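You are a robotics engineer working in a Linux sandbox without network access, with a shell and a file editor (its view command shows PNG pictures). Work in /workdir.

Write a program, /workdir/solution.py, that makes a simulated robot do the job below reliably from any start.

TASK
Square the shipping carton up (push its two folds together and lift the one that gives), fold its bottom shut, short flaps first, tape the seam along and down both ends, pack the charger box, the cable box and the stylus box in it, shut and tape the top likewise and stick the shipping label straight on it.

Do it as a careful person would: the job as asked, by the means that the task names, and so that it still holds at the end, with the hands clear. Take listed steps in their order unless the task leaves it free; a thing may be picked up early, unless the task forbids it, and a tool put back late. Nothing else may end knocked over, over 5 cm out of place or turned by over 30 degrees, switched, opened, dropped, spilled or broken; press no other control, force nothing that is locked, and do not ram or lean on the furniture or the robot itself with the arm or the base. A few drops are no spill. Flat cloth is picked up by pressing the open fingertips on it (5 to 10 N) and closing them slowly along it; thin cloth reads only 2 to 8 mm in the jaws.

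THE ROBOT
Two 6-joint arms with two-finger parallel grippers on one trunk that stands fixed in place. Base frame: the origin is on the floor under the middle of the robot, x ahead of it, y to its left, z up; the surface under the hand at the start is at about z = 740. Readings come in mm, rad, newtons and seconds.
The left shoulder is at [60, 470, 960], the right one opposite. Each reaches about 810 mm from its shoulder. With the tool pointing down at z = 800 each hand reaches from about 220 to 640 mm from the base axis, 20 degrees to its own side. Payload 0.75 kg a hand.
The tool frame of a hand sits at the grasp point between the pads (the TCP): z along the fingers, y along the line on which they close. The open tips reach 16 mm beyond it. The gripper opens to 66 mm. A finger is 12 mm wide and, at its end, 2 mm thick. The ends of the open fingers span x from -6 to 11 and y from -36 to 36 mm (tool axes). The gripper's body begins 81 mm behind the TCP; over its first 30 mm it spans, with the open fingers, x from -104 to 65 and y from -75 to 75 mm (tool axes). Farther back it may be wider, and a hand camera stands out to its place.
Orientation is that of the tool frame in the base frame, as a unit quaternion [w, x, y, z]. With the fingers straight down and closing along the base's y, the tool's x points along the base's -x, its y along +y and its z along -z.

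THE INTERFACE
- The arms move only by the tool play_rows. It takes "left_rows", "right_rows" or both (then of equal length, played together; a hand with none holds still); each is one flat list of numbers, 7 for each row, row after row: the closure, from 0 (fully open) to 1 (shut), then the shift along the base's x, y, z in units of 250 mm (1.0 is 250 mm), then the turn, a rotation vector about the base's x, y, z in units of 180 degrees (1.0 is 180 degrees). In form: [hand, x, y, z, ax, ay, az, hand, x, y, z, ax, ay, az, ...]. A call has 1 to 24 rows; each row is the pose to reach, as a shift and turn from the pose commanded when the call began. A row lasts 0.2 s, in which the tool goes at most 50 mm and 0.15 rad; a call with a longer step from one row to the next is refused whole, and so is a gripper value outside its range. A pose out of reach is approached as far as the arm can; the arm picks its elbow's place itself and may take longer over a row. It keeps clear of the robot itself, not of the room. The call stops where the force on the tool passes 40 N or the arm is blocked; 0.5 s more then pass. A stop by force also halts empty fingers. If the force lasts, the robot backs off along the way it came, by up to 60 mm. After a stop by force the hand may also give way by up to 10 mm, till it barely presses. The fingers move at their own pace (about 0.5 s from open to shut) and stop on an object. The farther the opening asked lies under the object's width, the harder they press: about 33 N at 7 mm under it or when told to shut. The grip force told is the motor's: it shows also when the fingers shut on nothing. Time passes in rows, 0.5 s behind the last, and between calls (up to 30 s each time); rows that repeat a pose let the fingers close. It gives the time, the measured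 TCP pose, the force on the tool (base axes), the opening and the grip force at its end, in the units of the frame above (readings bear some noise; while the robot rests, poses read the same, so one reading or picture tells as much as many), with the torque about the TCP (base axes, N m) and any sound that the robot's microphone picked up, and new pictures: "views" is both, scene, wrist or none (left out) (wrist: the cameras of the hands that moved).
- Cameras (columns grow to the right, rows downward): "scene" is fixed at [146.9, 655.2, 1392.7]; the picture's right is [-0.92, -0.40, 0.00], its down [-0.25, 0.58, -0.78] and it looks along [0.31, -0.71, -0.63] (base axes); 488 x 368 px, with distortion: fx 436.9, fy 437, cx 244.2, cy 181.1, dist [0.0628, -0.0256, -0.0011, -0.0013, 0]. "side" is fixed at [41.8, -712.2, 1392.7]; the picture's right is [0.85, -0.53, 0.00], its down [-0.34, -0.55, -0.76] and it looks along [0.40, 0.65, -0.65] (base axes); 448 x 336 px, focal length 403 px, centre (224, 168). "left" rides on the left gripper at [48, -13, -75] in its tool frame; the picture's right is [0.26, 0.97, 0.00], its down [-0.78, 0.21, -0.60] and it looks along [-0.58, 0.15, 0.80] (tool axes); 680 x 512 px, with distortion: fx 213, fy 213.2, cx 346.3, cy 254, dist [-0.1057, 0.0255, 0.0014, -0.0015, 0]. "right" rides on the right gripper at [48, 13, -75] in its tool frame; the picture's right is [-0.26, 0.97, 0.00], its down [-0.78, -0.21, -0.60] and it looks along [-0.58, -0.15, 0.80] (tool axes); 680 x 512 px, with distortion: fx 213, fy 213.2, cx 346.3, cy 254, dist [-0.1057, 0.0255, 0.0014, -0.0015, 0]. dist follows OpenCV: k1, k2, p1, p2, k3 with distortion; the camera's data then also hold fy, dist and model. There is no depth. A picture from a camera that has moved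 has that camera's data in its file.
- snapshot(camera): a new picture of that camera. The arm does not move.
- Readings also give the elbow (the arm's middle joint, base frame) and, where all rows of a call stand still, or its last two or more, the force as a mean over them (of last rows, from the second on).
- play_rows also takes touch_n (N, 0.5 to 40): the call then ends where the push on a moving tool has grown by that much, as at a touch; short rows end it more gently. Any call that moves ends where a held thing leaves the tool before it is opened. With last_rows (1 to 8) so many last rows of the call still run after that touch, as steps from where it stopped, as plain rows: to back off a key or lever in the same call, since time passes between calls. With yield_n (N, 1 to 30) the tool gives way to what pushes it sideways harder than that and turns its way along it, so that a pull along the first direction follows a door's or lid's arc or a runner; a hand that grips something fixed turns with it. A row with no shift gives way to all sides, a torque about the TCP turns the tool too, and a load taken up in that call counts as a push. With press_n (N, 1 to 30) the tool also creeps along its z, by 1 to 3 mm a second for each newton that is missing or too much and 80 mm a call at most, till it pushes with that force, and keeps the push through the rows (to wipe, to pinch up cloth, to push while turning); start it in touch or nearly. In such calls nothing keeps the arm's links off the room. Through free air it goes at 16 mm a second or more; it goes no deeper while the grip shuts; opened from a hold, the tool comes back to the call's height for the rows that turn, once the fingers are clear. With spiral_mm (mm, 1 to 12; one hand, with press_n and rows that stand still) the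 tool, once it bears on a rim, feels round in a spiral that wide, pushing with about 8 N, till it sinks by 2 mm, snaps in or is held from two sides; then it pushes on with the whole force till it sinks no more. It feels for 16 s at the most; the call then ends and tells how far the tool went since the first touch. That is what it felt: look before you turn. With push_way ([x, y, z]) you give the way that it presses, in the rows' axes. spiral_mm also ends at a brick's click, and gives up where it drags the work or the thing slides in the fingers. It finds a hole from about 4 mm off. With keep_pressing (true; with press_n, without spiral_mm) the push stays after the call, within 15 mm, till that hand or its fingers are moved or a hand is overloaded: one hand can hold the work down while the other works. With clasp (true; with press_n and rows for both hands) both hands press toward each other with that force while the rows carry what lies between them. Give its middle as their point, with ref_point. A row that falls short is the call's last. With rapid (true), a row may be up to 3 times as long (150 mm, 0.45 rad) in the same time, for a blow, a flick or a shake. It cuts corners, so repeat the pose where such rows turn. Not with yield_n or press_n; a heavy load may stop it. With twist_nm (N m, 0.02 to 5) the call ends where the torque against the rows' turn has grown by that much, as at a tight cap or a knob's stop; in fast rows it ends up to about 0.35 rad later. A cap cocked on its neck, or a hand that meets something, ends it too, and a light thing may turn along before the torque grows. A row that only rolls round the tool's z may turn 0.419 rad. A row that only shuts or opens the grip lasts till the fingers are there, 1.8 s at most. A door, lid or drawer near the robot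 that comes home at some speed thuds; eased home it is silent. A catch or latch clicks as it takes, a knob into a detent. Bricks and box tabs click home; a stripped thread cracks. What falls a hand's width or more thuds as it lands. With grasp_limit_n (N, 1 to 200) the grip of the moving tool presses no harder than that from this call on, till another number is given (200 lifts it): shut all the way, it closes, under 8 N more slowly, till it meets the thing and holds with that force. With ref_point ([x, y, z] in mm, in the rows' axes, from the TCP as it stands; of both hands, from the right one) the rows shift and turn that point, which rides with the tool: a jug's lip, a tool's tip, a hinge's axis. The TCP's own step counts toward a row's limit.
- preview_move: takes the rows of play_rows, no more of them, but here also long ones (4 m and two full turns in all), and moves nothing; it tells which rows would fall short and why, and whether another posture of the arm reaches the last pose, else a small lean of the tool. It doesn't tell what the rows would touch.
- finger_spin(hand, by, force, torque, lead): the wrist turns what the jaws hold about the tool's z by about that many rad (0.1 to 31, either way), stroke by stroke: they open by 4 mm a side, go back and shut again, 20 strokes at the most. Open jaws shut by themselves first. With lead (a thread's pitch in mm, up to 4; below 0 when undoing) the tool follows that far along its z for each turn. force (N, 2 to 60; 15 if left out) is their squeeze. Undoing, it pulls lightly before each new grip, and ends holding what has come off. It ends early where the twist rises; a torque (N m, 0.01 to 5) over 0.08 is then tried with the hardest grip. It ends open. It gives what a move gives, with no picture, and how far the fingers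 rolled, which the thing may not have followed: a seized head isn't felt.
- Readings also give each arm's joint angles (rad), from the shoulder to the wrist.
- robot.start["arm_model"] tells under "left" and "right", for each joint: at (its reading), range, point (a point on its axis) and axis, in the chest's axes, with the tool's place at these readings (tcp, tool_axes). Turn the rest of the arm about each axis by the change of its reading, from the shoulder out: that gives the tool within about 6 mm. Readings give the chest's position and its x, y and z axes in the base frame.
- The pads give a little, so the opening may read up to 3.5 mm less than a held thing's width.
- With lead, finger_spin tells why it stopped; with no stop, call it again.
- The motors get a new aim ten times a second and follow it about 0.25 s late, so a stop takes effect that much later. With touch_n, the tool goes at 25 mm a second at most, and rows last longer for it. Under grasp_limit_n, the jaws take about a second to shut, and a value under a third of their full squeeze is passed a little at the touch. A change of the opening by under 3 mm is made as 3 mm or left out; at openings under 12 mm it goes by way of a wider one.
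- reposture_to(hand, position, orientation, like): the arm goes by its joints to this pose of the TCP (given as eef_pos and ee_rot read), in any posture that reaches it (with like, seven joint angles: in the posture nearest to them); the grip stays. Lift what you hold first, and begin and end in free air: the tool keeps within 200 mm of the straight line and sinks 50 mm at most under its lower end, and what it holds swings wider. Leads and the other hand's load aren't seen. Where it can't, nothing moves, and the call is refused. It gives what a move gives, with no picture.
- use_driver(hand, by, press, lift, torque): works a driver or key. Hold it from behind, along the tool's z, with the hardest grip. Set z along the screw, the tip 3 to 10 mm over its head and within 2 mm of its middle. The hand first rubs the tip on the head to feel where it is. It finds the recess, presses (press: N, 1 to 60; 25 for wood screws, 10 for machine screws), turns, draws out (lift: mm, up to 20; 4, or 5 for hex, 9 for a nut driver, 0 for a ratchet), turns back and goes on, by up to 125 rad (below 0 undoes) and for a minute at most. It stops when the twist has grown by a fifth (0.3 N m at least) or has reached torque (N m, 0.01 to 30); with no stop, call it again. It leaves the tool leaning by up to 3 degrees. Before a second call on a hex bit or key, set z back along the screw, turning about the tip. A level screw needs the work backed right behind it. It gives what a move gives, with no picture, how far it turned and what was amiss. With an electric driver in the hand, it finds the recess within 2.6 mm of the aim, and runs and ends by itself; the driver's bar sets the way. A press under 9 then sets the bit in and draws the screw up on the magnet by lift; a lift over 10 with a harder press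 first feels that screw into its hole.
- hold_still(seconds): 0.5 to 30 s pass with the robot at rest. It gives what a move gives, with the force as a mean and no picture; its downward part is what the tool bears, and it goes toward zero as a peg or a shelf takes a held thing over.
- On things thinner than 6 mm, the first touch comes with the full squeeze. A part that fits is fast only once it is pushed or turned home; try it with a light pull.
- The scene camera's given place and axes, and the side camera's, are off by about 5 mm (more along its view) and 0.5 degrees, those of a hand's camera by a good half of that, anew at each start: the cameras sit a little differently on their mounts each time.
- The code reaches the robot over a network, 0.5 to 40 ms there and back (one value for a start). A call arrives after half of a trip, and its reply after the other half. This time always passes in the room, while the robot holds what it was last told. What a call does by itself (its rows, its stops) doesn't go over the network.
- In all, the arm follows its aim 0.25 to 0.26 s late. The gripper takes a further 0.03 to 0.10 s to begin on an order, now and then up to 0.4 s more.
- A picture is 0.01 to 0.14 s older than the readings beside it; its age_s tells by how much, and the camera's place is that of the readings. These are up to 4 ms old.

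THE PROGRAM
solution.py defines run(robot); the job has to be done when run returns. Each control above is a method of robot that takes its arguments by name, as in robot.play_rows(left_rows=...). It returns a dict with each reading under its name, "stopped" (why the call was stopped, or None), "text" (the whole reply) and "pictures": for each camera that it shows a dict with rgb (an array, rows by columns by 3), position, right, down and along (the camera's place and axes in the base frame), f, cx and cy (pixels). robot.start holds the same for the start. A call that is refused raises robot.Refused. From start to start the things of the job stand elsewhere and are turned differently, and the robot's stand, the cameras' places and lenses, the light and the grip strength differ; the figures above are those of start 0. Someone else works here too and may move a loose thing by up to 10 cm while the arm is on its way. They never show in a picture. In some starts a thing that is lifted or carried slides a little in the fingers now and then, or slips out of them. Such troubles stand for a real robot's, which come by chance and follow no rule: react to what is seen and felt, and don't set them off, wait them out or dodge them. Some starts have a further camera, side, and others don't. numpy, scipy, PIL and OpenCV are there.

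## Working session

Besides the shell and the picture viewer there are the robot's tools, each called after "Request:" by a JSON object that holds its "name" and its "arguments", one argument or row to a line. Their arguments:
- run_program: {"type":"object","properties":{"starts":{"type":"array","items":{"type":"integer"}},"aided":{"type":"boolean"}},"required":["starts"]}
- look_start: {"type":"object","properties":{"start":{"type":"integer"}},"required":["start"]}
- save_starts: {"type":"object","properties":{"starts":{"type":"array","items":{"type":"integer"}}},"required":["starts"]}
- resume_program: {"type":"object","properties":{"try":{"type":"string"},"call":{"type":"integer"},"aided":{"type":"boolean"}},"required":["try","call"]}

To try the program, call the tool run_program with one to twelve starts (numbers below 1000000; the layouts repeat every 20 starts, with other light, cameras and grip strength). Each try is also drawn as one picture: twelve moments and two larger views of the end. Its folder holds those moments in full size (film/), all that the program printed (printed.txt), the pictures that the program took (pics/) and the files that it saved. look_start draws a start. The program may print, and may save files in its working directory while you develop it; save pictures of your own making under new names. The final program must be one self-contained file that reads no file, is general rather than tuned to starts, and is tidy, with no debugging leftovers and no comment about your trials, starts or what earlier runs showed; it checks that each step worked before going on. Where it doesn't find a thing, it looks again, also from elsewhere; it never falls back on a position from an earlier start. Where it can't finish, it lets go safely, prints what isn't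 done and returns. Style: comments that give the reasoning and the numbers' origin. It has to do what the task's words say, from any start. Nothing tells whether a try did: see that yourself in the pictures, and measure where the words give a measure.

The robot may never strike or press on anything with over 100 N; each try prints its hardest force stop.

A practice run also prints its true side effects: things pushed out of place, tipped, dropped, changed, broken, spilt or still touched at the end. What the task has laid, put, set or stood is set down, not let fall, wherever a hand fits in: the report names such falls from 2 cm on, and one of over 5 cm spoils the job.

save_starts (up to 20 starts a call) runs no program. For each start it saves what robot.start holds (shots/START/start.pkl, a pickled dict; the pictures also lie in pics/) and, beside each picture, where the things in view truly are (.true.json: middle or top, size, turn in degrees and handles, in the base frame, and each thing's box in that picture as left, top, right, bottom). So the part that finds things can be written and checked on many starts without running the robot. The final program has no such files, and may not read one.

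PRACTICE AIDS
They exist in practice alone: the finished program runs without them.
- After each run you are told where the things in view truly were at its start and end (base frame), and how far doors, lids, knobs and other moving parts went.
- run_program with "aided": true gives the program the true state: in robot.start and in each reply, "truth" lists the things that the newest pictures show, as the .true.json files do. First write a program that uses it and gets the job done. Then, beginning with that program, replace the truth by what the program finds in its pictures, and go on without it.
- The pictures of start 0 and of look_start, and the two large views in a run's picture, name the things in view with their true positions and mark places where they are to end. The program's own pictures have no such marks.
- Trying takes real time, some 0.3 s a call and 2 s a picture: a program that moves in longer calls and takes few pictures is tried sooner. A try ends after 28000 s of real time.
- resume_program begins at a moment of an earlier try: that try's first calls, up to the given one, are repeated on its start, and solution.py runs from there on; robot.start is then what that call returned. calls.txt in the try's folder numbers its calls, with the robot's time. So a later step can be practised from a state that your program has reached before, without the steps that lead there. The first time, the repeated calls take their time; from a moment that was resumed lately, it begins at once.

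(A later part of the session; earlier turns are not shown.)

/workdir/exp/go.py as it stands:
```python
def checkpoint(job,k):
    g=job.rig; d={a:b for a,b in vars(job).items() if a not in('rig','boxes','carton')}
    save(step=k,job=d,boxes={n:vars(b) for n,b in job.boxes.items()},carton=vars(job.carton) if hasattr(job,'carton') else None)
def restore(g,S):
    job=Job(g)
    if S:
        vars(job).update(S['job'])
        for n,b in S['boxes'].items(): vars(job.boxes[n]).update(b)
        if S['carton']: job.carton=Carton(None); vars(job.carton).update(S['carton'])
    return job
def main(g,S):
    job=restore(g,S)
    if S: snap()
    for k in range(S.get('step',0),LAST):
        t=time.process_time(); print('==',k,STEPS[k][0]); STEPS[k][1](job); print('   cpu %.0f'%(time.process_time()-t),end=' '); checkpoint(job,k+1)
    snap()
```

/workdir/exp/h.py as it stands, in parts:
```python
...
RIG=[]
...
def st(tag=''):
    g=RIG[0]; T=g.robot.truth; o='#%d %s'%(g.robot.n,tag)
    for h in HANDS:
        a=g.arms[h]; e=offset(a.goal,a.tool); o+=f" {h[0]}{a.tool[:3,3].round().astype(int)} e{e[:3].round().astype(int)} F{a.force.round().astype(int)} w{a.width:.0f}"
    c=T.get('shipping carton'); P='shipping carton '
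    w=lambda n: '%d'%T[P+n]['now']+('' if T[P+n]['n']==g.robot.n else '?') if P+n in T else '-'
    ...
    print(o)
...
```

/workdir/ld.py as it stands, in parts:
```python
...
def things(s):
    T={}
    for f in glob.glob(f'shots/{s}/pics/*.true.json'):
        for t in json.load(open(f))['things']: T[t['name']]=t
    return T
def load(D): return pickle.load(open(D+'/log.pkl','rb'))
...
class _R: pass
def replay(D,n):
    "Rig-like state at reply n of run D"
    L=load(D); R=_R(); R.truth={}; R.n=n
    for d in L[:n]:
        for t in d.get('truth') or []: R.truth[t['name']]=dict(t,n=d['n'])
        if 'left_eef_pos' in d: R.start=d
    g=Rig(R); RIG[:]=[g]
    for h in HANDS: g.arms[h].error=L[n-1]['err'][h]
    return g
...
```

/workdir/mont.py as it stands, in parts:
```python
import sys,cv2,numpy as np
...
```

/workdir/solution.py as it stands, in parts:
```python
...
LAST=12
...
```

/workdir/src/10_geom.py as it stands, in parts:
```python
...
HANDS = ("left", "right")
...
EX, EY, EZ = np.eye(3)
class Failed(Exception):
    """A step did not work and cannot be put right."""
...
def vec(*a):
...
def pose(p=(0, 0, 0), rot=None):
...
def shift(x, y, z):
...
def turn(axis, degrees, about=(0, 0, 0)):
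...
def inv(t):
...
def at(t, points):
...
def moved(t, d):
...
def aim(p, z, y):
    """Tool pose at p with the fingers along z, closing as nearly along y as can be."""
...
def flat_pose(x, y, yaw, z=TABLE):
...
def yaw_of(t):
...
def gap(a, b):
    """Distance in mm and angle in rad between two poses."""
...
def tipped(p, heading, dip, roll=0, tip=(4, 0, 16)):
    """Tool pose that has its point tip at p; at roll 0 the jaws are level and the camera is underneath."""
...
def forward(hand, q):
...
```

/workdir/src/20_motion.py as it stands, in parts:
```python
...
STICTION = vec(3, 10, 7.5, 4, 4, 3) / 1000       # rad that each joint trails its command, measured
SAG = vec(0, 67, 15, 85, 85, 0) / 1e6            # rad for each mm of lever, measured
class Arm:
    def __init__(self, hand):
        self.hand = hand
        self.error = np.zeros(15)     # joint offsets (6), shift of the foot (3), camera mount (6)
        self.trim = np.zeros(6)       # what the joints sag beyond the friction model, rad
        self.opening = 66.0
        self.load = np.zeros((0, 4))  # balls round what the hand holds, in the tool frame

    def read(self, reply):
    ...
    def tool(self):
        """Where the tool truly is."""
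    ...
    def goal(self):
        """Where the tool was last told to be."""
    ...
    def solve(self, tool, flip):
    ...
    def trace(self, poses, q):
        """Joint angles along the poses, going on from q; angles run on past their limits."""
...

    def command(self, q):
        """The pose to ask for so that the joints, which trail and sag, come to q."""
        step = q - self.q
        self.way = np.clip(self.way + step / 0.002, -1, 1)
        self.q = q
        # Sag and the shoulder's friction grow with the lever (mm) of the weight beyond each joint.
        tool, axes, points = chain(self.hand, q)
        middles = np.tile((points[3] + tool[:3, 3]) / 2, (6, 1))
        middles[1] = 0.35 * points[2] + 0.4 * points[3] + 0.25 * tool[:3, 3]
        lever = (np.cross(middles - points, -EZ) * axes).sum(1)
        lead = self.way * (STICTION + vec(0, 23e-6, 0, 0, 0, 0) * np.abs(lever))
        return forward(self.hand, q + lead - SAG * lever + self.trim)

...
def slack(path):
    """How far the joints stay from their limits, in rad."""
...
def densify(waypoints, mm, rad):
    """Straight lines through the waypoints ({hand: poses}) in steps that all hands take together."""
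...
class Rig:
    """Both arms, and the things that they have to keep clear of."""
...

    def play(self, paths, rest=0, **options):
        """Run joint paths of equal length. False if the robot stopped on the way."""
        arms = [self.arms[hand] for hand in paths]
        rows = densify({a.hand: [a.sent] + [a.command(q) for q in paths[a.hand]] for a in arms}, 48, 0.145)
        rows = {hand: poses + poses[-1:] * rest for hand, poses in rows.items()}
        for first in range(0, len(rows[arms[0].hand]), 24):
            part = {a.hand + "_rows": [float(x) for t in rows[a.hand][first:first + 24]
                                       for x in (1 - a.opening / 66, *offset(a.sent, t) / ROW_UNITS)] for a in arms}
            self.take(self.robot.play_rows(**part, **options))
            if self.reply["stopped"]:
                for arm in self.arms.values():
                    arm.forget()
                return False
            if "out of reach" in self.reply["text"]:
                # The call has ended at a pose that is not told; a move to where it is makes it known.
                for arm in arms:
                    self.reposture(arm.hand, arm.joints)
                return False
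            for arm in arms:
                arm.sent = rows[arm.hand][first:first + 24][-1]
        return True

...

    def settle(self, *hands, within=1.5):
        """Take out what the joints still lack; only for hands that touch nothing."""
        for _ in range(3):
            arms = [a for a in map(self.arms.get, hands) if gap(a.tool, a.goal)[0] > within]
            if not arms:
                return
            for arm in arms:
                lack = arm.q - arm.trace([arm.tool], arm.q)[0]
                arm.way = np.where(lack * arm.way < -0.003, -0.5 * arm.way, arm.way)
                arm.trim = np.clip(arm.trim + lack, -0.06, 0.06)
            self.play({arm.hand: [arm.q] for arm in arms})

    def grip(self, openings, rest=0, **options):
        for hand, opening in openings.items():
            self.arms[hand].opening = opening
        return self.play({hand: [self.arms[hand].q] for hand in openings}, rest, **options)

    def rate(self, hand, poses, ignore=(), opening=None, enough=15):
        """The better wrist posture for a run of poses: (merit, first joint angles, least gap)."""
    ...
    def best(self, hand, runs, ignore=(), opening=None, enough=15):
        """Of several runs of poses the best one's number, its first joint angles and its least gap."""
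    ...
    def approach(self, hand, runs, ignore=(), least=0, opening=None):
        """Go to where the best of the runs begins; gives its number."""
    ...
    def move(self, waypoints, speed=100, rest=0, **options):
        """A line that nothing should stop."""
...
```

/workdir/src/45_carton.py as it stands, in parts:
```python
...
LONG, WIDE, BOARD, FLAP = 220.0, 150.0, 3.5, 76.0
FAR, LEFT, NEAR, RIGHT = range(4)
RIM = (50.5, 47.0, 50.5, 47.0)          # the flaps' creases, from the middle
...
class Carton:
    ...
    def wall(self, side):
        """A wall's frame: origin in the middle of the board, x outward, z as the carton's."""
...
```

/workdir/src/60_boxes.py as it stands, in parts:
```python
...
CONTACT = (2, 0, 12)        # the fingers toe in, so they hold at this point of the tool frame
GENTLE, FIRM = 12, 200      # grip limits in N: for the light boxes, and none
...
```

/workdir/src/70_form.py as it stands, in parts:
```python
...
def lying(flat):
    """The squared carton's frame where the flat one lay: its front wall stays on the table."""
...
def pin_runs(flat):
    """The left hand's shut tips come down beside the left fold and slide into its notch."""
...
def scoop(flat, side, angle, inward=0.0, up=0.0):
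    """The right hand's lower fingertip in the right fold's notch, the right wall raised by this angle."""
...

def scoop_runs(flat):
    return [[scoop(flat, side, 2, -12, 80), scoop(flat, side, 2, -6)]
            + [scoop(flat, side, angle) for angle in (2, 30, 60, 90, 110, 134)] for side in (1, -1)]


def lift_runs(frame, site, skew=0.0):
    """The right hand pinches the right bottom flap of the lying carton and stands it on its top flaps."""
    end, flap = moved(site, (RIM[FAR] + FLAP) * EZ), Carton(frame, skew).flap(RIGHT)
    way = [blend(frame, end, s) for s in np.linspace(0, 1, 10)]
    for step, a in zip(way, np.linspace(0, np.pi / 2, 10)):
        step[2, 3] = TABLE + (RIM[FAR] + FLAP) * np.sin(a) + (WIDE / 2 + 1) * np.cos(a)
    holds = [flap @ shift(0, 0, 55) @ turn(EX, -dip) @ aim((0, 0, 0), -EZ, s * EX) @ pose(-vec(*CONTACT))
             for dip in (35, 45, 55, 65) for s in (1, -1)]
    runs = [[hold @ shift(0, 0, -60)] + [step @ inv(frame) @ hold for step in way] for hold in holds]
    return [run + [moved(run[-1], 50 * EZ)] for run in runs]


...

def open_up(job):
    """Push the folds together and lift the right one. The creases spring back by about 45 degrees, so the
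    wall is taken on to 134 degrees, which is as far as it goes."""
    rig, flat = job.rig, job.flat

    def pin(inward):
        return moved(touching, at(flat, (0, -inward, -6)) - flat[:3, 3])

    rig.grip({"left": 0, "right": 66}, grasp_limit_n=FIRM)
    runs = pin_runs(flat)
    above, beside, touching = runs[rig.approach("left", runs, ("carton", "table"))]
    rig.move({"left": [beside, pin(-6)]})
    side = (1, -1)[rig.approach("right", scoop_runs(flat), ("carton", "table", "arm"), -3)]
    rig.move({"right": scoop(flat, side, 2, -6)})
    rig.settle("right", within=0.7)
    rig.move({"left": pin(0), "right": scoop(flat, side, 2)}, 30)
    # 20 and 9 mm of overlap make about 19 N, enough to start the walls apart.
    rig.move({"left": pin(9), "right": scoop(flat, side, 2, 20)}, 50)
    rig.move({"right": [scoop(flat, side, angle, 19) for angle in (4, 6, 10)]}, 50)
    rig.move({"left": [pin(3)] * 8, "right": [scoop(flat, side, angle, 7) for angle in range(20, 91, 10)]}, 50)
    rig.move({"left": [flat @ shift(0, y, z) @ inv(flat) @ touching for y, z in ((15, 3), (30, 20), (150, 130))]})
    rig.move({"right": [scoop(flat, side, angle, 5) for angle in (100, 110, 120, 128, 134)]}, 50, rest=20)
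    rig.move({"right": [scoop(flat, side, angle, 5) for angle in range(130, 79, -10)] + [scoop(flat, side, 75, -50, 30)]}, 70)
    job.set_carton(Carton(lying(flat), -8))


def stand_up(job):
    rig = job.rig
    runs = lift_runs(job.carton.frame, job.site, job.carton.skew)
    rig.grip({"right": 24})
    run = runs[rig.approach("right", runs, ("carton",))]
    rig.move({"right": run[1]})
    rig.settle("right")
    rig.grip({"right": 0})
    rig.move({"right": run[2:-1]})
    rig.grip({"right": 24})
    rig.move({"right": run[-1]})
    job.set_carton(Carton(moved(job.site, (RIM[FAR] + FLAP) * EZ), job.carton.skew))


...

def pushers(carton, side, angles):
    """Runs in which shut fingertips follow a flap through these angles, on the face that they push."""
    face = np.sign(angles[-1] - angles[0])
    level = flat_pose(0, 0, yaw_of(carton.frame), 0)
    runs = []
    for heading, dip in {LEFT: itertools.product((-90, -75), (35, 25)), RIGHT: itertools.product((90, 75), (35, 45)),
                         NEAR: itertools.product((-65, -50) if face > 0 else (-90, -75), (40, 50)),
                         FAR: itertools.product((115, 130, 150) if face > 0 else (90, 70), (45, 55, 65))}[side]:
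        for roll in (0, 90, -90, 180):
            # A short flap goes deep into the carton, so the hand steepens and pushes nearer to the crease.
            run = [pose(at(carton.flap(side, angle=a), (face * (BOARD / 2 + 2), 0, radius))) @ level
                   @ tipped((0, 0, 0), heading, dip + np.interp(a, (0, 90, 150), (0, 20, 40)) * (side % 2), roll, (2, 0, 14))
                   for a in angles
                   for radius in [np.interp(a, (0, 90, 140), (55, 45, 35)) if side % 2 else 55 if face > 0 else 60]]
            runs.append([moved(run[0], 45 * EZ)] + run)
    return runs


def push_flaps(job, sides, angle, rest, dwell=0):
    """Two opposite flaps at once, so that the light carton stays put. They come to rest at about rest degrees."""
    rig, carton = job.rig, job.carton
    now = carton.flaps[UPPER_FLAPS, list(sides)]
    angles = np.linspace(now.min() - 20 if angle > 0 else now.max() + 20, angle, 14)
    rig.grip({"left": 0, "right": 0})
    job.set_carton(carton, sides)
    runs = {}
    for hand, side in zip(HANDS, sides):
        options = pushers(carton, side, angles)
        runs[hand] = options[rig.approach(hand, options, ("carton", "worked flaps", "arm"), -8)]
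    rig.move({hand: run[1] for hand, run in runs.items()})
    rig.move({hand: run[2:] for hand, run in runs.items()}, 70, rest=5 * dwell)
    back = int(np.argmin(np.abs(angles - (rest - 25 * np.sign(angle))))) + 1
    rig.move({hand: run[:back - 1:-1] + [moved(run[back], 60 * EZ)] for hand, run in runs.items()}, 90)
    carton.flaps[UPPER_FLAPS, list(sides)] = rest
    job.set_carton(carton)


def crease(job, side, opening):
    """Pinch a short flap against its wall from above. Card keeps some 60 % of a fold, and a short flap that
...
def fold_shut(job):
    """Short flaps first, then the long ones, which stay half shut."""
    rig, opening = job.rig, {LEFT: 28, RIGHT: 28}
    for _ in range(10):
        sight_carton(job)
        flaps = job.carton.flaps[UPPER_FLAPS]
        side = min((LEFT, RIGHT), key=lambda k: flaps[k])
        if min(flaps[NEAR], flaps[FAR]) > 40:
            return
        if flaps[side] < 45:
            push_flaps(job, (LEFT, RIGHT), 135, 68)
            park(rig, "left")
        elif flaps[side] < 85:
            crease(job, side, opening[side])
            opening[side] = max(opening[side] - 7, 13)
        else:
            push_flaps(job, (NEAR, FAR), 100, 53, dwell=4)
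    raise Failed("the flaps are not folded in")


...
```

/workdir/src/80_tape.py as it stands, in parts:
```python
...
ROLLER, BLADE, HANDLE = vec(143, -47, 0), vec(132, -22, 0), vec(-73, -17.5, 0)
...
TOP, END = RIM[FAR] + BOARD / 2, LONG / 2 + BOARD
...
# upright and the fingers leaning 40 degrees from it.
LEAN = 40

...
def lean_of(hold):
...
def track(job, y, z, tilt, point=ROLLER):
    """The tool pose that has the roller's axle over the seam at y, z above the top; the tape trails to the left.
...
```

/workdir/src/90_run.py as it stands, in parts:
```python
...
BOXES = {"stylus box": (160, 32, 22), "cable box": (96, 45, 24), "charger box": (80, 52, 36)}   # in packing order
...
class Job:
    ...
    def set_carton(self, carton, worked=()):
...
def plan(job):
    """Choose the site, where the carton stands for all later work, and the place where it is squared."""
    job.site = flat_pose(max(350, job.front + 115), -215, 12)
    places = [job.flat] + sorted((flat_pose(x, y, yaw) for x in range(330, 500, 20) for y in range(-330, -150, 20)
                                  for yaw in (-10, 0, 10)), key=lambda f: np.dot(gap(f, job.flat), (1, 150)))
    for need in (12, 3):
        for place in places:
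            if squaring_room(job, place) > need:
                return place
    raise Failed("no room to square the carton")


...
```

Request:
{"name": "run_program", "arguments": {
  "starts": [13],
  "aided": true
}}

```text
start 13: the program ran to its end; ended at 127 s after 51 calls; force stops 0; side effects: none; picture: runs/047_start13/film.png
truly, at the start (base frame, mm): shipping carton middle [425.0, -175.0, 742.0], turned -90.0 degrees; charger box middle [427.0, 10.0, 758.0], turned 13.0 degrees; shipping carton inside top [380.0, -175.0, 818.0], turned -90.0 degrees; cable box middle [434.0, 150.0, 752.0], turned 140.0 degrees; stylus box middle [329.0, 128.0, 751.0], turned 106.0 degrees; shipping label middle [535.0, 95.0, 815.0], turned -90.0 degrees; shipping carton left bottom flap middle [340.0, -140.0, 748.0], turned to 0.0 degrees (shut 90.0, open 0.0); shipping carton front bottom flap middle [336.0, -175.0, 742.0], turned to 0.0 degrees (shut 90.0, open 0.0); shipping carton left wall middle [425.0, -140.0, 748.0], turned to 2.0 degrees (shut 90.0, open 0.0); shipping carton back bottom flap middle [336.0, -325.0, 751.0], turned to 0.0 degrees (shut 90.0, open 0.0); shipping carton back wall middle [425.0, -325.0, 751.0], turned to 178.0 degrees (shut 90.0, open 0.0); shipping carton right bottom flap middle [340.0, -360.0, 744.0], turned to -0.0 degrees (shut 90.0, open 0.0); shipping carton left top flap middle [510.0, -140.0, 748.0], turned to 0.0 degrees (shut 90.0, open 0.0); shipping carton front top flap middle [514.0, -175.0, 742.0], turned to 0.0 degrees (shut 90.0, open 0.0); shipping carton right wall middle [425.0, -360.0, 744.0], turned to 2.0 degrees (shut 90.0, open 0.0); shipping carton back top flap middle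 [514.0, -325.0, 751.0], turned to 0.0 degrees (shut 90.0, open 0.0)
truly, at the end (base frame, mm): shipping carton middle [425.0, -175.0, 742.0], turned -90.0 degrees; charger box middle [427.0, 10.0, 758.0], turned 13.0 degrees; shipping carton inside top [380.0, -175.0, 818.0], turned -90.0 degrees; cable box middle [434.0, 150.0, 752.0], turned 140.0 degrees; stylus box middle [329.0, 128.0, 751.0], turned 106.0 degrees; shipping label middle [535.0, 95.0, 815.0], turned -90.0 degrees; shipping carton back bottom flap middle [336.0, -325.0, 751.0], turned to 0.0 degrees (shut 90.0, open 0.0); shipping carton right bottom flap middle [340.0, -360.0, 744.0], turned to -0.0 degrees (shut 90.0, open 0.0); shipping carton back wall middle [425.0, -325.0, 751.0], turned to 178.0 degrees (shut 90.0, open 0.0); shipping carton right wall middle [425.0, -360.0, 744.0], turned to 2.0 degrees (shut 90.0, open 0.0); shipping carton back top flap middle [514.0, -325.0, 751.0], turned to 0.0 degrees (shut 90.0, open 0.0); shipping carton right top flap middle [510.0, -360.0, 744.0], turned to -0.0 degrees (shut 90.0, open 0.0); shipping carton front bottom flap middle [336.0, -175.0, 742.0], turned to 0.0 degrees (shut 90.0, open 0.0); red tape gun middle [449.0, -586.0, 769.0], turned 10.0 degrees; shipping carton left bottom flap middle [340.0, -140.0, 748.0], turned to 0.0 degrees (shut 90.0, open 0.0)
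truly, parts that move: shipping carton left bottom flap turns from 90 (shut) to 0 (open) degrees: 0 at the start, 0 to 0 on the way, 0 at the end; shipping carton front bottom flap turns from 90 (shut) to 0 (open) degrees: 0 at the start, 0 to 0 on the way, 0 at the end; shipping carton left wall turns from 90 (shut) to 0 (open) degrees: 2 at the start, 2 to 2 on the way, 2 at the end; shipping carton back bottom flap turns from 90 (shut) to 0 (open) degrees: 0 at the start, 0 to 0 on the way, 0 at the end; shipping carton back wall turns from 90 (shut) to 0 (open) degrees: 178 at the start, 178 to 178 on the way, 178 at the end; shipping carton right bottom flap turns from 90 (shut) to 0 (open) degrees: -0 at the start, -0 to -0 on the way, -0 at the end; shipping carton left top flap turns from 90 (shut) to 0 (open) degrees: 0 at the start, 0 to 0 on the way, 0 at the end; shipping carton front top flap turns from 90 (shut) to 0 (open) degrees: 0 at the start, 0 to 0 on the way, 0 at the end
EXC
```

```bash
cd /workdir && ./o
```

```text
runs/047_start13
== 0 finding the things
14 [1.2 1.  0.6 0.9 2.1 0.6 1.2 1.2 0.9 1.5 1.  1.4 0.8 0.7]
flat [ 425.2 -250.1] -0.07941719614795605 front 288.0 gun [ 448.7 -584. ] 10.0 label [535.  95.] 0.0 leaflet [ 774. -250.] -90.0
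   cpu 6 saved at 51
== 1 making room
Traceback (most recent call last):
  File "solution.py", line 1560, in run
    try: main(g,S)
         ~~~~^^^^^
  File "solution.py", line 1617, in main
    t=time.process_time(); print('==',k,STEPS[k][0]); STEPS[k][1](job); print('   cpu %.0f'%(time.process_time()-t),end=' '); checkpoint(job,k+1)
                                                      ~~~~~~~~~~~^^^^^
  File "solution.py", line 1495, in make_room
    place = plan(job)
  File "solution.py", line 1491, in plan
    raise Failed("no room to square the carton")
<run_path>.Failed: no room to square the carton
```

```bash
cd /workdir
cat >> ld.py <<'E'
exec(open('/workdir/exp/go.py').read())
def offline(f):
    S=pickle.load(open(f,'rb')); R=_R(); R.truth=S['truth']; R.n=0; R.start=pickle.load(open('/workdir/shots/0/start.pkl','rb'))
    g=Rig(R); RIG[:]=[g]; g.things=S['things']
    for h in HANDS: vars(g.arms[h]).update(S['arms'][h])
    return restore(g,S)
E
cat > /tmp/t.py <<'E'
import sys; sys.path.insert(0,'/workdir')
from ld import *
job=offline('/workdir/runs/047_start13/state_51.pkl'); g=job.rig; skip=("carton","table","arm",*BOXES)
for sx in(350,400):
  job.site=flat_pose(sx,-215,12)
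  for f in(job.flat,flat_pose(380,-250,0),flat_pose(400,-290,0),flat_pose(400,-210,10)):
    print(sx,f[:2,3],[np.round(g.best(h,r,skip,o)[2]) for h,r,o in(('left',pin_runs(f),0),('right',scoop_runs(f),66),('right',lift_runs(lying(f),job.site),24))])
f=job.flat
for r in lift_runs(lying(f),job.site)[:4]: print(r[1][:3,2],r[1][:3,3],r[-1][:3,2])
E
python3 /tmp/t.py
```

```text
350 [ 425.2 -250.1] [np.float64(15.0), np.float64(11.0), np.float64(4.0)]
350 [ 380. -250.] [np.float64(45.0), np.float64(27.0), np.float64(-20.0)]
350 [ 400. -290.] [np.float64(24.0), np.float64(5.0), np.float64(-20.0)]
350 [ 400. -210.] [np.float64(16.0), np.float64(35.0), np.float64(-6.0)]
400 [ 425.2 -250.1] [np.float64(15.0), np.float64(11.0), np.float64(-inf)]
400 [ 380. -250.] [np.float64(45.0), np.float64(27.0), np.float64(-inf)]
400 [ 400. -290.] [np.float64(24.0), np.float64(5.0), np.float64(-inf)]
400 [ 400. -210.] [np.float64(16.0), np.float64(35.0), np.float64(-inf)]
[ 0.8 -0.  -0.6] [ 312.2 -286.6  821.2] [-0.6 -0.1 -0.8]
[ 0.8 -0.  -0.6] [ 314.5 -286.6  824.5] [-0.6 -0.1 -0.8]
[ 0.7 -0.  -0.7] [ 313.3 -286.6  823.1] [-0.7 -0.1 -0.7]
[ 0.7 -0.  -0.7] [ 316.1 -286.7  825.9] [-0.7 -0.1 -0.7]
```

```bash
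cd /workdir && python3 - <<'E'
p='src/70_form.py'; s=open(p).read()
s=s.replace('''    """The right hand pinches the right bottom flap of the lying carton and stands it on its top flaps."""
    end, flap = moved(site, (RIM[FAR] + FLAP) * EZ), Carton(frame, skew).flap(RIGHT)''','''    """The right hand pinches the lying carton's upper bottom flap and stands the carton on its top flaps."""
    end, flap = moved(site, (RIM[FAR] + FLAP) * EZ), Carton(frame, skew).flap(FAR)''')
s=s.replace('''    holds = [flap @ shift(0, 0, 55) @ turn(EX, -dip) @ aim((0, 0, 0), -EZ, s * EX) @ pose(-vec(*CONTACT))
             for dip in (35, 45, 55, 65) for s in (1, -1)]
    runs = [[hold @ shift(0, 0, -60)]''','''    holds = [flap @ shift(0, 0, 58) @ turn(EY, dip) @ turn(EX, aside) @ aim((0, 0, 0), -EZ, s * EX) @ pose(-vec(*CONTACT))
             for dip in (10, 18) for aside in (0, 20) for s in (1, -1)]
    runs = [[hold @ shift(0, 0, -45)]''')
open(p,'w').write(s)
p='exp/aid.py'; s=open(p).read()
s=s.replace("-96-390","-536")
open(p,'w').write(s)
E
cat > /tmp/t.py <<'E'
import sys; sys.path.insert(0,'/workdir')
from ld import *
job=offline('/workdir/runs/047_start13/state_51.pkl'); g=job.rig; skip=("carton","table","arm",*BOXES)
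for sx in(350,400):
  job.site=flat_pose(sx,-215,12)
  for f in(job.flat,flat_pose(330,-250,0),flat_pose(380,-250,0),flat_pose(400,-290,0),flat_pose(400,-210,10)):
    print(sx,f[:2,3],[int(max(-99,g.rate('right',r,skip,24)[2])) for r in lift_runs(lying(f),job.site)])
for r in lift_runs(lying(f),job.site)[:4]: print(r[1][:3,2],r[1][:3,3],r[-1][:3,2])
S=pickle.load(open('/workdir/runs/047_start13/state_51.pkl','rb')); S['job']['front']=238; pickle.dump(S,open('/workdir/runs/047_start13/state_51.pkl','wb'))
E
python3 /tmp/t.py
```

```text
350 [ 425.2 -250.1] [-99, 1, -99, 0, -99, 17, -99, 17]
350 [ 330. -250.] [-99, -3, -99, -4, -99, 13, -99, 11]
350 [ 380. -250.] [-99, -3, -99, -4, -99, 13, -99, 11]
350 [ 400. -290.] [-99, -3, -99, -4, -99, 13, -99, 11]
350 [ 400. -210.] [-99, -3, -99, -4, -99, 13, -99, 11]
400 [ 425.2 -250.1] [-99, -99, -99, 0, -99, -99, -99, -99]
400 [ 330. -250.] [-99, -99, -99, -4, -99, -99, -99, -99]
400 [ 380. -250.] [-99, -99, -99, -4, -99, -99, -99, -99]
400 [ 400. -290.] [-99, -99, -99, -4, -99, -99, -99, -99]
400 [ 400. -210.] [-99, -99, -99, -4, -99, -99, -99, -99]
[ 1.   0.2 -0.2] [ 268.8 -159.   894.8] [-0.2 -0.  -1. ]
[ 1.   0.2 -0.2] [ 268.1 -155.1  894.8] [-0.2 -0.  -1. ]
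[ 0.9  0.5 -0.2] [ 270.9 -162.7  894.6] [-0.2  0.3 -0.9]
[ 0.9  0.5 -0.2] [ 268.9 -159.2  894.8] [-0.2  0.3 -0.9]
```

```bash
cd /workdir && python3 - <<'E'
p='src/70_form.py'; s=open(p).read()
s=s.replace("for dip in (10, 18) for aside in (0, 20) for s in (1, -1)]","for dip in (0, 8, 16) for aside in (10, 30) for s in (1, -1)]").replace("moved(run[-1], 50 * EZ)] for run in runs]","moved(run[-1], 35 * EZ)] for run in runs]")
open(p,'w').write(s)
E
cat > /tmp/map.py <<'E'
import sys; sys.path.insert(0,'/workdir')
from ld import *
job=offline('/workdir/runs/047_start13/state_51.pkl'); g=job.rig
for k in list(g.things):
    if k not in('table','robot'): del g.things[k]
job.hold=inv(tipped((0,0,0),0,50,0,CONTACT))@pose(rot=np.column_stack([-EZ,EY,EX]))@pose(-HANDLE); print(lean_of(job.hold))
def sl(hand,runs):
    best=-9
    for run in runs:
        poses=[run[0]]+densify({hand:run},25,.15)[hand]
        for flip in(0,1):
            a=g.arms[hand]; p=a.trace(poses,a.solve(poses[0],flip))
            if np.abs(p[:,4]).min()>.12 and np.abs(np.diff(p[:,3])).max()<.5: best=max(best,slack(p))
    return best
def checks(site,up):
    c=Carton(moved(site,(TOP if up else RIM[FAR]+FLAP)*EZ)); job.set_carton(c); F=c.frame; o={}
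    if not up: o['lift']=sl('right',lift_runs(lying(flat_pose(site[0,3]+20,-270,0)),site))
    A=np.linspace(-20,135,8); o['sL']=sl('left',pushers(c,LEFT,A)); o['sR']=sl('right',pushers(c,RIGHT,A))
    A=np.linspace(-20,100,6); o['lN']=sl('left',pushers(c,NEAR,A)); o['lF']=sl('right',pushers(c,FAR,A))
    if up: A=np.linspace(20,-60,5); o['oN']=sl('left',pushers(c,NEAR,A)); o['oF']=sl('right',pushers(c,FAR,A))
    o['cr']=sl('right',[[c.wall(LEFT)@shift(4,0,47-d)@turn(EY,-l)@aim((0,0,0),-EZ,s*EX)@shift(-2,-s*25,-14) for d in(-70,40)] for l in(0,10,20) for s in(1,-1)])
    o['hf']=sl('left',[[F@tipped((0,70,TOP+z),-90,40,r) for z in(75,-22)] for r in(0,180)])
    o['tL']=sl('right',[[track(job,*s) for s in((END+45,35,0),(END+45,-55,0),(60,-55,0),(60,-8,0),(END,22,10),(0,0,25))]])
    o['tR']=sl('right',[[track(job,*s) for s in((0,45,25),(-END,0,25),(-END-36,-10,78),(-END,-70,78),(-END-110,-40,30))]])
    if up: o['lab']=sl('left',[[F@tipped((-38,y,TOP+z),-90,d,r) for y,z,d in((20,100,20),(42,14,26))] for r in(90,-90)]); o['prs']=sl('left',[[F@tipped((-38,-40,TOP+z),-90,40,r) for z in(25,-14)] for r in(0,180)])
    return o
for x,y,yaw in [(350,-215,12),(350,-190,12),(350,-215,0),(350,-215,24),(320,-215,12),(400,-215,12),(400,-190,12),(400,-190,0),(380,-190,12)]:
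    print(x,y,yaw,' | '.join(' '.join('%s:%d'%(k,100*v) for k,v in checks(flat_pose(x,y,yaw),up).items() if v<.3) for up in(0,1)),flush=True)
E
python3 /tmp/map.py
```

```text
40.00000000000001
350 -215 12 sL:-16 lN:-64 | sL:-900 lN:0 oN:11 prs:-64
350 -190 12 sL:16 lN:7 tL:10 | sL:-900 lN:26 prs:5
350 -215 0 sL:14 lN:14 tL:-13 tR:22 | sL:24 lN:20 oN:24 tR:22 prs:-64
350 -215 24 sL:29 lN:-90 | lN:-78 oN:-8 prs:-69
320 -215 12 sL:3 lN:-61 tR:29 | sL:-900 lN:6 oN:22 tR:28 prs:-19
400 -215 12 sL:3 lN:-70 lF:10 tL:17 | sL:16 lN:-20 oN:-15 prs:-78
400 -190 12 sL:28 lN:-9 lF:0 tL:-10 | lN:18 lF:28 oN:18 prs:-63
400 -190 0 sL:21 lN:19 tL:-78 | sL:28 lN:22 oN:27 tL:1 prs:-65
380 -190 12 lN:0 lF:21 tL:0 | lN:21 oN:26 prs:-17
```

```bash
cd /workdir && python3 - <<'E'
p='src/70_form.py'; s=open(p).read()
a=s.index('def pushers('); b=s.index('def push_flaps(')
s=s[:a]+'''def pushers(carton, side, angles):
    """Runs in which shut fingertips follow a flap through these angles, on the face that they push."""
    inward = angles[-1] > angles[0]
    headings, dips = {LEFT: ((-90, -70), (25, 35, 45)), RIGHT: ((90, 75), (35, 45)),
                      NEAR: ((-70, -55) if inward else (-95, -80), (35, 45)),
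                      FAR: ((100, 115, 135) if inward else (85, 70), (45, 55, 65))}[side]
    if side % 2:
        # A short flap goes deep into the carton, so the hand steepens and pushes nearer to the crease.
        radii, steeper = np.interp(angles, (0, 90, 140), (55, 45, 35)), np.interp(angles, (0, 90, 150), (0, 20, 40))
    else:
        radii, steeper = np.full(len(angles), 55 if inward else 60), 0 * angles
    # The long flaps are pushed toward their left ends, where the left hand reaches.
    along = (0 if side % 2 else 45 if inward else 25) * carton.frame[:3, 1]
    tips = [at(carton.flap(side, angle=a), ((BOARD / 2 + 2) * (1 if inward else -1), 0, r)) + along
            for a, r in zip(angles, radii)]
    runs = [[tipped(tip, yaw_of(carton.frame) + heading, dip + more, roll, (2, 0, 14)) for tip, more in zip(tips, steeper)]
            for heading, dip, roll in itertools.product(headings, dips, (0, 90, -90, 180))]
    return [[moved(run[0], 45 * EZ)] + run for run in runs]


'''+s[b:]
open(p,'w').write(s)
p='/tmp/map.py'; s=open(p).read()
s=s.replace("; o['prs']=","#").replace("for x,y,yaw in [(350,-215,12),(350,-190,12),(350,-215,0),(350,-215,24),(320,-215,12),(400,-215,12),(400,-190,12),(400,-190,0),(380,-190,12)]:","for x,y,yaw in [(350,-215,12),(350,-195,12),(350,-215,5),(330,-205,10),(380,-215,12),(400,-215,12),(400,-200,12),(400,-215,5),(400,-200,20)]:")
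open(p,'w').write(s)
E
python3 /tmp/map.py; sed -i 's/(0,0,0),0,50,0/(0,0,0),0,42,0/' /tmp/map.py;  python3 /tmp/map.py
```

```text
40.00000000000001
350 -215 12 sL:-18 | sL:-74
350 -195 12 sL:11 tL:14 | sL:-61
350 -215 5 sL:23 tL:9 | sL:28
330 -205 10 sL:8 tL:21 | sL:-62
380 -215 12 sL:13 tL:23 | sL:-29
400 -215 12 sL:3 tL:17 | sL:16
400 -200 12 sL:19 tL:3 | sL:26
400 -215 5 sL:-14 hf:23 tL:-15 | sL:4 hf:27
400 -200 20 sL:-61 lF:21 | sL:-78 lab:-900
48.00000000000001
350 -215 12 sL:-18 | sL:-74
350 -195 12 sL:11 | sL:-61
350 -215 5 sL:23 tR:22 | sL:28 tR:22
330 -205 10 sL:8 tR:22 | sL:-62 tR:23
380 -215 12 sL:13 | sL:-29
400 -215 12 sL:3 | sL:16
400 -200 12 sL:19 tL:28 | sL:26
400 -215 5 sL:-14 hf:23 tL:17 | sL:4 hf:27
400 -200 20 sL:-61 lF:21 | sL:-78 lab:-900
```

```bash
cd /workdir && python3 - <<'E'
p='src/70_form.py'; s=open(p).read()
a=s.index('def pushers('); b=s.index('def push_flaps(')
s=s[:a]+'''def pushers(carton, side, angles):
    """Runs in which shut fingertips follow a flap through these angles, on the face that they push."""
    inward = angles[-1] > angles[0]
    headings, dips = {LEFT: ((-105, -90, -75), (35, 45, 55)), RIGHT: ((90, 75), (45, 55)),
                      NEAR: ((-70, -55) if inward else (-95, -80), (35, 45)),
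                      FAR: ((100, 115, 135) if inward else (85, 70), (45, 55, 65))}[side]
    # The long flaps are pushed toward their left ends, where the left hand reaches.
    along = (0 if side % 2 else 45 if inward else 25) * carton.frame[:3, 1]
    face = (BOARD / 2 + 2, 0, 52) if inward else (-BOARD / 2 - 2, 0, 60)
    runs = [[tipped(at(carton.flap(side, angle=a), face) + along, yaw_of(carton.frame) + heading, dip, roll, (2, 0, 14))
             for a in angles] for heading, dip, roll in itertools.product(headings, dips, (0, 90, -90, 180))]
    return [[moved(run[0], 45 * EZ)] + run for run in runs]


'''+s[b:]
s=s.replace("if flaps[side] < 45:\n            push_flaps(job, (LEFT, RIGHT), 135, 68)","if flaps[side] < 35:\n            push_flaps(job, (LEFT, RIGHT), 108, 53, dwell=2)")
open(p,'w').write(s)
p='/tmp/map.py'; s=open(p).read()
s=s.replace("-20,135,8","-20,108,8").replace("0,42,0","0,45,0")
open(p,'w').write(s)
E
sed -i 's/^LEAN = 40/LEAN = 45/' src/80_tape.py; sed -i 's/job.front + 115), -215, 12)/job.front + 110), -212, 10)/' src/90_run.py; python3 /tmp/map.py; ./go 12 runs/047_start13/state_51.pkl
```

```text
45.00000000000001
350 -215 12  | 
350 -195 12 tL:28 | 
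350 -215 5 tL:23 tR:25 | tR:25
330 -205 10 tR:25 | tR:25
380 -215 12  | 
400 -215 12  | 
400 -200 12 tL:20 | 
400 -215 5 hf:23 tL:7 | hf:27
400 -200 20 lF:24 | lab:-900
```

Request:
{"name": "resume_program", "arguments": {
  "try": "047_start13",
  "call": 51,
  "aided": true
}}

```text
start 13: the program ran to its end; ended at 244 s after 77 calls; force stops 0; side effects: none; picture: runs/048_start13/film.png
truly, at the start (base frame, mm): shipping carton middle [425.0, -175.0, 742.0], turned -90.0 degrees; charger box middle [427.0, 10.0, 758.0], turned 13.0 degrees; shipping carton inside top [380.0, -175.0, 818.0], turned -90.0 degrees; cable box middle [434.0, 150.0, 752.0], turned 140.0 degrees; stylus box middle [329.0, 128.0, 751.0], turned 106.0 degrees; shipping label middle [535.0, 95.0, 815.0], turned -90.0 degrees; shipping carton left bottom flap middle [340.0, -140.0, 748.0], turned to 0.0 degrees (shut 90.0, open 0.0); shipping carton front bottom flap middle [336.0, -175.0, 742.0], turned to 0.0 degrees (shut 90.0, open 0.0); shipping carton left wall middle [425.0, -140.0, 748.0], turned to 2.0 degrees (shut 90.0, open 0.0); shipping carton back bottom flap middle [336.0, -325.0, 751.0], turned to 0.0 degrees (shut 90.0, open 0.0); shipping carton back wall middle [425.0, -325.0, 751.0], turned to 178.0 degrees (shut 90.0, open 0.0); shipping carton right bottom flap middle [340.0, -360.0, 744.0], turned to -0.0 degrees (shut 90.0, open 0.0); shipping carton left top flap middle [510.0, -140.0, 748.0], turned to 0.0 degrees (shut 90.0, open 0.0); shipping carton front top flap middle [514.0, -175.0, 742.0], turned to 0.0 degrees (shut 90.0, open 0.0); shipping carton right wall middle [425.0, -360.0, 744.0], turned to 2.0 degrees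 (shut 90.0, open 0.0); shipping carton back top flap middle [514.0, -325.0, 751.0], turned to 0.0 degrees (shut 90.0, open 0.0)
truly, at the end (base frame, mm): shipping carton middle [398.0, -201.0, 742.0], turned -90.0 degrees; charger box middle [378.0, 238.0, 758.0], turned 44.0 degrees; shipping carton inside top [353.0, -201.0, 818.0], turned -90.0 degrees; cable box middle [434.0, 150.0, 752.0], turned 140.0 degrees; stylus box middle [280.0, 201.0, 751.0], turned 90.0 degrees; shipping label middle [535.0, 95.0, 815.0], turned -90.0 degrees; label feeder middle [561.0, 95.0, 777.0], turned -90.0 degrees; shipping carton back wall middle [398.0, -350.0, 751.0], turned to 178.0 degrees (shut 90.0, open 0.0); shipping carton right wall middle [398.0, -386.0, 744.0], turned to 2.0 degrees (shut 90.0, open 0.0); shipping carton back top flap middle [486.0, -350.0, 751.0], turned to 0.0 degrees (shut 90.0, open 0.0); shipping carton right top flap middle [483.0, -386.0, 744.0], turned to -0.0 degrees (shut 90.0, open 0.0); shipping carton back bottom flap middle [309.0, -350.0, 751.0], turned to 0.0 degrees (shut 90.0, open 0.0); shipping carton right bottom flap middle [313.0, -386.0, 744.0], turned to -0.0 degrees (shut 90.0, open 0.0); red tape gun middle [449.0, -586.0, 769.0], turned 10.0 degrees; shipping carton left wall middle [398.0, -165.0, 748.0], turned to 2.0 degrees (shut 90.0, open 0.0); shipping carton left bottom flap middle [313.0, -165.0, 748.0], turned to 0.0 degrees (shut 90.0, open 0.0)
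truly, parts that move: shipping carton left bottom flap turns from 90 (shut) to 0 (open) degrees: 0 at the start, 0 to 0 on the way, 0 at the end; shipping carton front bottom flap turns from 90 (shut) to 0 (open) degrees: 0 at the start, 0 to 0 on the way, 0 at the end; shipping carton left wall turns from 90 (shut) to 0 (open) degrees: 2 at the start, 2 to 2 on the way, 2 at the end; shipping carton back bottom flap turns from 90 (shut) to 0 (open) degrees: 0 at the start, 0 to 0 on the way, 0 at the end; shipping carton back wall turns from 90 (shut) to 0 (open) degrees: 178 at the start, 178 to 178 on the way, 178 at the end; shipping carton right bottom flap turns from 90 (shut) to 0 (open) degrees: -0 at the start, -0 to -0 on the way, -0 at the end; shipping carton left top flap turns from 90 (shut) to 0 (open) degrees: 0 at the start, 0 to 0 on the way, 0 at the end; shipping carton front top flap turns from 90 (shut) to 0 (open) degrees: 0 at the start, 0 to 0 on the way, 0 at the end
EXC
```

```bash
cd /workdir && ./o
```

```text
runs/048_start13
== 1 making room
site [ 350. -212.] flat [ 425.2 -250.1] -0.07941719614795605 place [ 390. -270.] 0.0
   approach left 16 of 28 gap 17 [ 1.   0.9  0.9 -0.4  1.2  1.3]
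   held charger box [2. 2. 1.] tilt 0 w 51.1
   flat off [-0.  1.  0.] 0
   approach right 1 of 8 gap 135 [ 0.5  0.4  1.8 -0.   0.9 -1.1]
   flat off [8. 2. 0.] 0
   approach left 2 of 28 gap 25 [ 0.9  0.5  1.7 -0.   1.  -0.4]
   held stylus box [-1. -0.  1.] tilt 1 w 31.0
   cpu 8 saved at 102
== 2 squaring the carton
   approach left 0 of 4 gap 46 [ 0.9  0.8  1.3 -2.2 -0.6  0.2]
   approach right 0 of 2 gap 10 [-0.2  0.2  2.1  0.6  1.  -0.6]
#76 sight l e[-1  2  3] F[ 5 -4 -5] r e[0 0 4] F[-2  2 -7] C [ 398 -276  746] [  0 -90   0] skew -88 [[0, 0, 0, 0], [0, 0, 0, 0]] mf1
   approach right 9 of 12 gap -58 [ 1.7  1.2  2.8 -1.8  1.4  2.4]
Traceback (most recent call last):
  File "solution.py", line 1556, in run
    try: main(g,S)
         ~~~~^^^^^
  File "solution.py", line 1613, in main
    t=time.process_time(); print('==',k,STEPS[k][0]); STEPS[k][1](job); print('   cpu %.0f'%(time.process_time()-t),end=' '); checkpoint(job,k+1)
                                                      ~~~~~~~~~~~^^^^^
  File "solution.py", line 1506, in square
    stand_up(job)
    ~~~~~~~~^^^^^
  File "solution.py", line 1027, in stand_up
    run = runs[rig.approach("right", runs, ("carton",))]
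               ~~~~~~~~~~~~^^^^^^^^^^^^^^^^^^^^^^^^^^^^
  File "solution.py", line 435, in approach
    raise Failed("the %s hand has no room" % hand)
<run_path>.Failed: the right hand has no room
```

```bash
cd /workdir && cat > /tmp/t.py <<'E'
import sys; sys.path.insert(0,'/workdir')
from ld import *
D=sys.argv[1]; L=load(D); S=pickle.load(open(sys.argv[2],'rb')); flat=S['job']['flat']
np.set_printoptions(precision=1,suppress=True)
for d in L[int(sys.argv[3]):int(sys.argv[4])]:
    if 'left_eef_pos' not in d: continue
    g=replay(D,d['n']) if 0 else None
    o='%d '%d['n']
    for h,tips in(('left',[(4,0,16)]),('right',[(4,-33,16),(4,33,16)])):
        a=Arm(h); a.error=d['err'][h]; a.read(d); P=at(inv(flat)@a.tool,tips); o+=f' {h[0]} {P[P[:,2].argmin()]} F{a.force.round()}'
    T={t['name']:t for t in d['truth']}; w=T.get('shipping carton back wall')
    print(o,w and (w['centre'],w['now']))
E
python3 /tmp/t.py runs/048_start13 runs/048_start13/state_102.pkl 51 76
```

```text
52  l [-115.6  468.   103.3] F[ 0.  1. -8.] r [ -92.1 -141.8  361. ] F[ 3.  2. -1.] ([397.0, -344.0, 751.0], 178.0)
53  l [ 58.5 330.3 139.4] F[-7.  9.  3.] r [ -92.1 -141.9  361.1] F[3. 1. 0.] ([397.0, -344.0, 751.0], 178.0)
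54  l [ 57.7 223.6 142.4] F[-7.  7.  6.] r [ -92.1 -141.9  361.2] F[2. 1. 0.] ([397.0, -344.0, 751.0], 178.0)
55  l [-12.8 199.2  76.4] F[-11.  12.   3.] r [ -92.1 -141.6  361.4] F[4. 1. 0.] ([397.0, -344.0, 751.0], 178.0)
56  l [ -0.6 195.4  78.1] F[-7. 10.  4.] r [ -92.1 -141.6  361.5] F[2. 1. 1.] ([397.0, -344.0, 751.0], 178.0)
57  l [ -0.9 194.3  78.2] F[  9. -13.  -5.] r [ -92.1 -141.6  361.5] F[ 2.  2. -0.] ([397.0, -344.0, 751.0], 178.0)
58  l [ -0.6 194.6  78.1] F[ 10. -12.  -5.] r [ -92.1 -141.6  361.6] F[3. 1. 0.] ([397.0, -344.0, 751.0], 178.0)
59  l [  0.6 191.6  -0.3] F[-10.  14.   9.] r [ -92.1 -141.6  361.6] F[3. 1. 1.] ([397.0, -344.0, 751.0], 178.0)
60  l [  0.9 191.1  -0.3] F[-7. 10. 10.] r [  -0. -197.   91.] F[3. 0. 5.] ([397.0, -344.0, 751.0], 178.0)
61  l [  1.  191.   -0.3] F[-7. 10.  8.] r [  -1.  -200.6   86.9] F[-10.   2.   2.] ([397.0, -344.0, 751.0], 178.0)
62  l [  1.  190.9  -0.3] F[-6.  8.  8.] r [  -0.9 -195.9   87.8] F[ 0. -1. -6.] ([397.0, -344.0, 751.0], 178.0)
63  l [  1.1 190.8  -0.2] F[-5.  9.  8.] r [   0.2 -196.4   88.7] F[ 1.  1. -6.] ([397.0, -344.0, 751.0], 178.0)
64  l [  1.1 190.6  -0.2] F[-5.  8.  7.] r [   3.2 -192.1   11.9] F[ 4. -1.  5.] ([397.0, -344.0, 751.0], 178.0)
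65  l [  1.4 190.4  -0.2] F[-5.  8.  7.] r [  -1.4 -191.9    6.6] F[-2.  0.  3.] ([397.0, -344.0, 751.0], 178.0)
66  l [  1.4 190.4  -0.3] F[-6.  7.  7.] r [  -0.8 -191.6    7.1] F[ 7. -1. -8.] ([397.0, -344.0, 751.0], 178.0)
67  l [  1.4 190.3  -0.3] F[-4.  8.  6.] r [   0.5 -191.9    9. ] F[ 7. -0. -8.] ([397.0, -344.0, 751.0], 178.0)
68  l [  2.7 186.6  -0.3] F[-10.  14.   9.] r [   1.7 -186.5   12.5] F[ 8. -2. -7.] ([397.0, -344.0, 751.0], 178.0)
69  l [  4.3 178.9  -0.2] F[-11.  16.   9.] r [   2.5 -166.4   14.2] F[11. -2. -6.] ([398.0, -349.0, 751.0], 178.0)
70  l [  4.  178.2  -0.3] F[-9. 14.  9.] r [   0.6 -165.8   33.5] F[-3.  2. -7.] ([398.0, -349.0, 751.0], 178.0)
71  l [  1.8 182.4   0. ] F[ 8. -9. -7.] r [  1.8 -28.6 154.6] F[ 3. -1.  6.] ([398.0, -350.0, 751.0], 178.0)
72  l [ -0.5 336.4 132.2] F[10. -9. -6.] r [  1.4 -28.  154.1] F[3. 0. 4.] ([398.0, -350.0, 751.0], 178.0)
73  l [ -1.  337.2 132.6] F[ 7. -5. -5.] r [  2.7  70.7 113.3] F[-8. -6.  1.] ([398.0, -350.0, 751.0], 178.0)
74  l [ -1.2 337.3 132.9] F[ 6. -4. -5.] r [  3.1  71.1 113.5] F[-6. -5.  2.] ([398.0, -350.0, 751.0], 178.0)
75  l [ -1.1 337.5 133.7] F[ 5. -4. -5.] r [   0.2 -124.8  182. ] F[-2.  2. -7.] ([398.0, -350.0, 751.0], 178.0)
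```

```bash
cd /workdir
python3 - <<'E'
p='src/20_motion.py'; s=open(p).read()
s=s.replace('''    def command(self, q):
        """The pose to ask for so that the joints, which trail and sag, come to q."""
        step = q - self.q
        self.way = np.clip(self.way + step / 0.002, -1, 1)
        self.q = q
''','''    def command(self, q, blocked=False):
        """The pose to ask for so that the joints, which trail and sag, come to q; blocked ones do not turn."""
        if not blocked:
            self.way = np.clip(self.way + (q - self.q) / 0.002, -1, 1)
        self.q = q
''')
s=s.replace('''        lead = self.way * (STICTION + vec(0, 23e-6, 0, 0, 0, 0) * np.abs(lever))
        return forward(self.hand, q + lead - SAG * lever + self.trim)''','''        self.friction = STICTION + vec(0, 23e-6, 0, 0, 0, 0) * np.abs(lever)
        return forward(self.hand, q + self.way * self.friction - SAG * lever + self.trim)''')
s=s.replace("        self.opening = 66.0\n","        self.friction = STICTION\n        self.opening = 66.0\n")
s=s.replace("def play(self, paths, rest=0, **options):","def play(self, paths, rest=0, blocked=False, **options):").replace("[a.command(q) for q in","[a.command(q, blocked) for q in")
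a=s.index('    def settle('); b=s.index('    def grip(')
s=s[:a]+'''    def settle(self, *hands, within=1.5, tries=4):
        """Take out what the joints still lack; only for hands that touch nothing."""
        for _ in range(tries):
            arms = [a for a in map(self.arms.get, hands) if gap(a.tool, a.goal)[0] > within]
            if not arms:
                return
            before = [arm.joints for arm in arms]
            for arm in arms:
                # A joint has to cross its band of friction before it turns; most of that is given at once.
                lack = arm.q - arm.trace([arm.tool], arm.q)[0]
                across = np.where(np.abs(lack) > 0.002, 0.6 * (np.sign(lack) - arm.way), 0)
                arm.way = arm.way + across
                arm.trim = np.clip(arm.trim + lack, -0.06, 0.06)
            self.play({arm.hand: [arm.q] for arm in arms})
            for arm, joints in zip(arms, before):
                way = np.where(np.abs(arm.joints - joints) > 0.0015, np.sign(arm.joints - joints), arm.way)
                arm.trim, arm.way = arm.trim + (arm.way - way) * arm.friction, way

'''+s[b:]
open(p,'w').write(s)
p='src/70_form.py'; s=open(p).read()
a=s.index('def open_up('); b=s.index('def stand_up(')
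s=s[:a]+'''def open_up(job, start):
    """Push the folds together and lift the right one, from the angle at which the right wall stands. The creases
    spring back by about 45 degrees, so the wall is taken on to 134 degrees, which is as far as it goes."""
    rig, flat, right = job.rig, job.flat, job.rig.arms["right"]

    def pin(inward, up=-6):
        return flat @ shift(0, -inward, up) @ inv(flat) @ touching

    def resisted():
        lag = (right.goal[:3, 3] - right.tool[:3, 3]) @ flat[:3, 1]; print('   lag %.1f' % lag, at(inv(flat) @ right.tool, (4, -33 * side, 16)))
        return lag > 7

    rig.grip({"left": 0, "right": 66}, grasp_limit_n=FIRM)
    runs = pin_runs(flat)
    above, beside, touching = runs[rig.approach("left", runs, ("carton", "flaps", "table"))]
    rig.move({"left": [beside, pin(-6)]})
    rig.move({"left": pin(1)}, 30)
    side = (1, -1)[rig.approach("right", scoop_runs(flat, start), ("carton", "flaps", "table", "arm"), -3)]
    # The fold's edge is 7 mm high. The tip has to meet it there, or it slides over or under.
    for up in (-0.7, -2.5, 1.5, None):
        if up is None:
            raise Failed("the fingertip finds no hold on the fold")
        rig.move({"right": [scoop(flat, side, start, -12, up + 6), scoop(flat, side, start, -4, up)]})
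        rig.settle("right", within=0.8, tries=8)
        # 20 and 9 mm of overlap make about 19 N, enough to start the walls apart.
        rig.move({"left": pin(9), "right": scoop(flat, side, start, 20, up)}, 40, blocked=True)
        if resisted() or start > 8:
            break
        rig.move({"left": pin(1), "right": scoop(flat, side, start, -12, up)}, 50)
    if start < 8:
        rig.move({"right": [scoop(flat, side, angle, 19) for angle in (4, 6, 10)]}, 50); resisted(); st('10')
    angles = np.linspace(max(start + 5, 20), 90, 8)
    rig.move({"left": [pin(3)] * 8, "right": [scoop(flat, side, angle, 7) for angle in angles]}, 50); resisted(); st('90')
    rig.move({"left": [pin(-15, 3), pin(-30, 20), pin(-150, 130)]})
    rig.move({"right": [scoop(flat, side, angle, 5) for angle in (100, 110, 120, 128, 134)]}, 50, rest=20); st('134')
    rig.move({"right": [scoop(flat, side, angle, 5) for angle in range(130, 79, -10)] + [scoop(flat, side, 75, -50, 30)]}, 70)
    job.set_carton(Carton(lying(flat), -8))


'''+s[b:]
s=s.replace('''def scoop_runs(flat):
    return [[scoop(flat, side, 2, -12, 80), scoop(flat, side, 2, -6)]
            + [scoop(flat, side, angle) for angle in (2, 30, 60, 90, 110, 134)] for side in (1, -1)]''','''def scoop_runs(flat, start=2):
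    return [[scoop(flat, side, start, -14, 70)] + [scoop(flat, side, angle) for angle in np.linspace(start, 134, 6)]
            for side in (1, -1)]''')
open(p,'w').write(s)
E
sed -i 's/    open_up(job)/    open_up(job, 2)/' src/90_run.py; ./go 12 runs/048_start13/state_102.pkl
```

```text
(no output)
```

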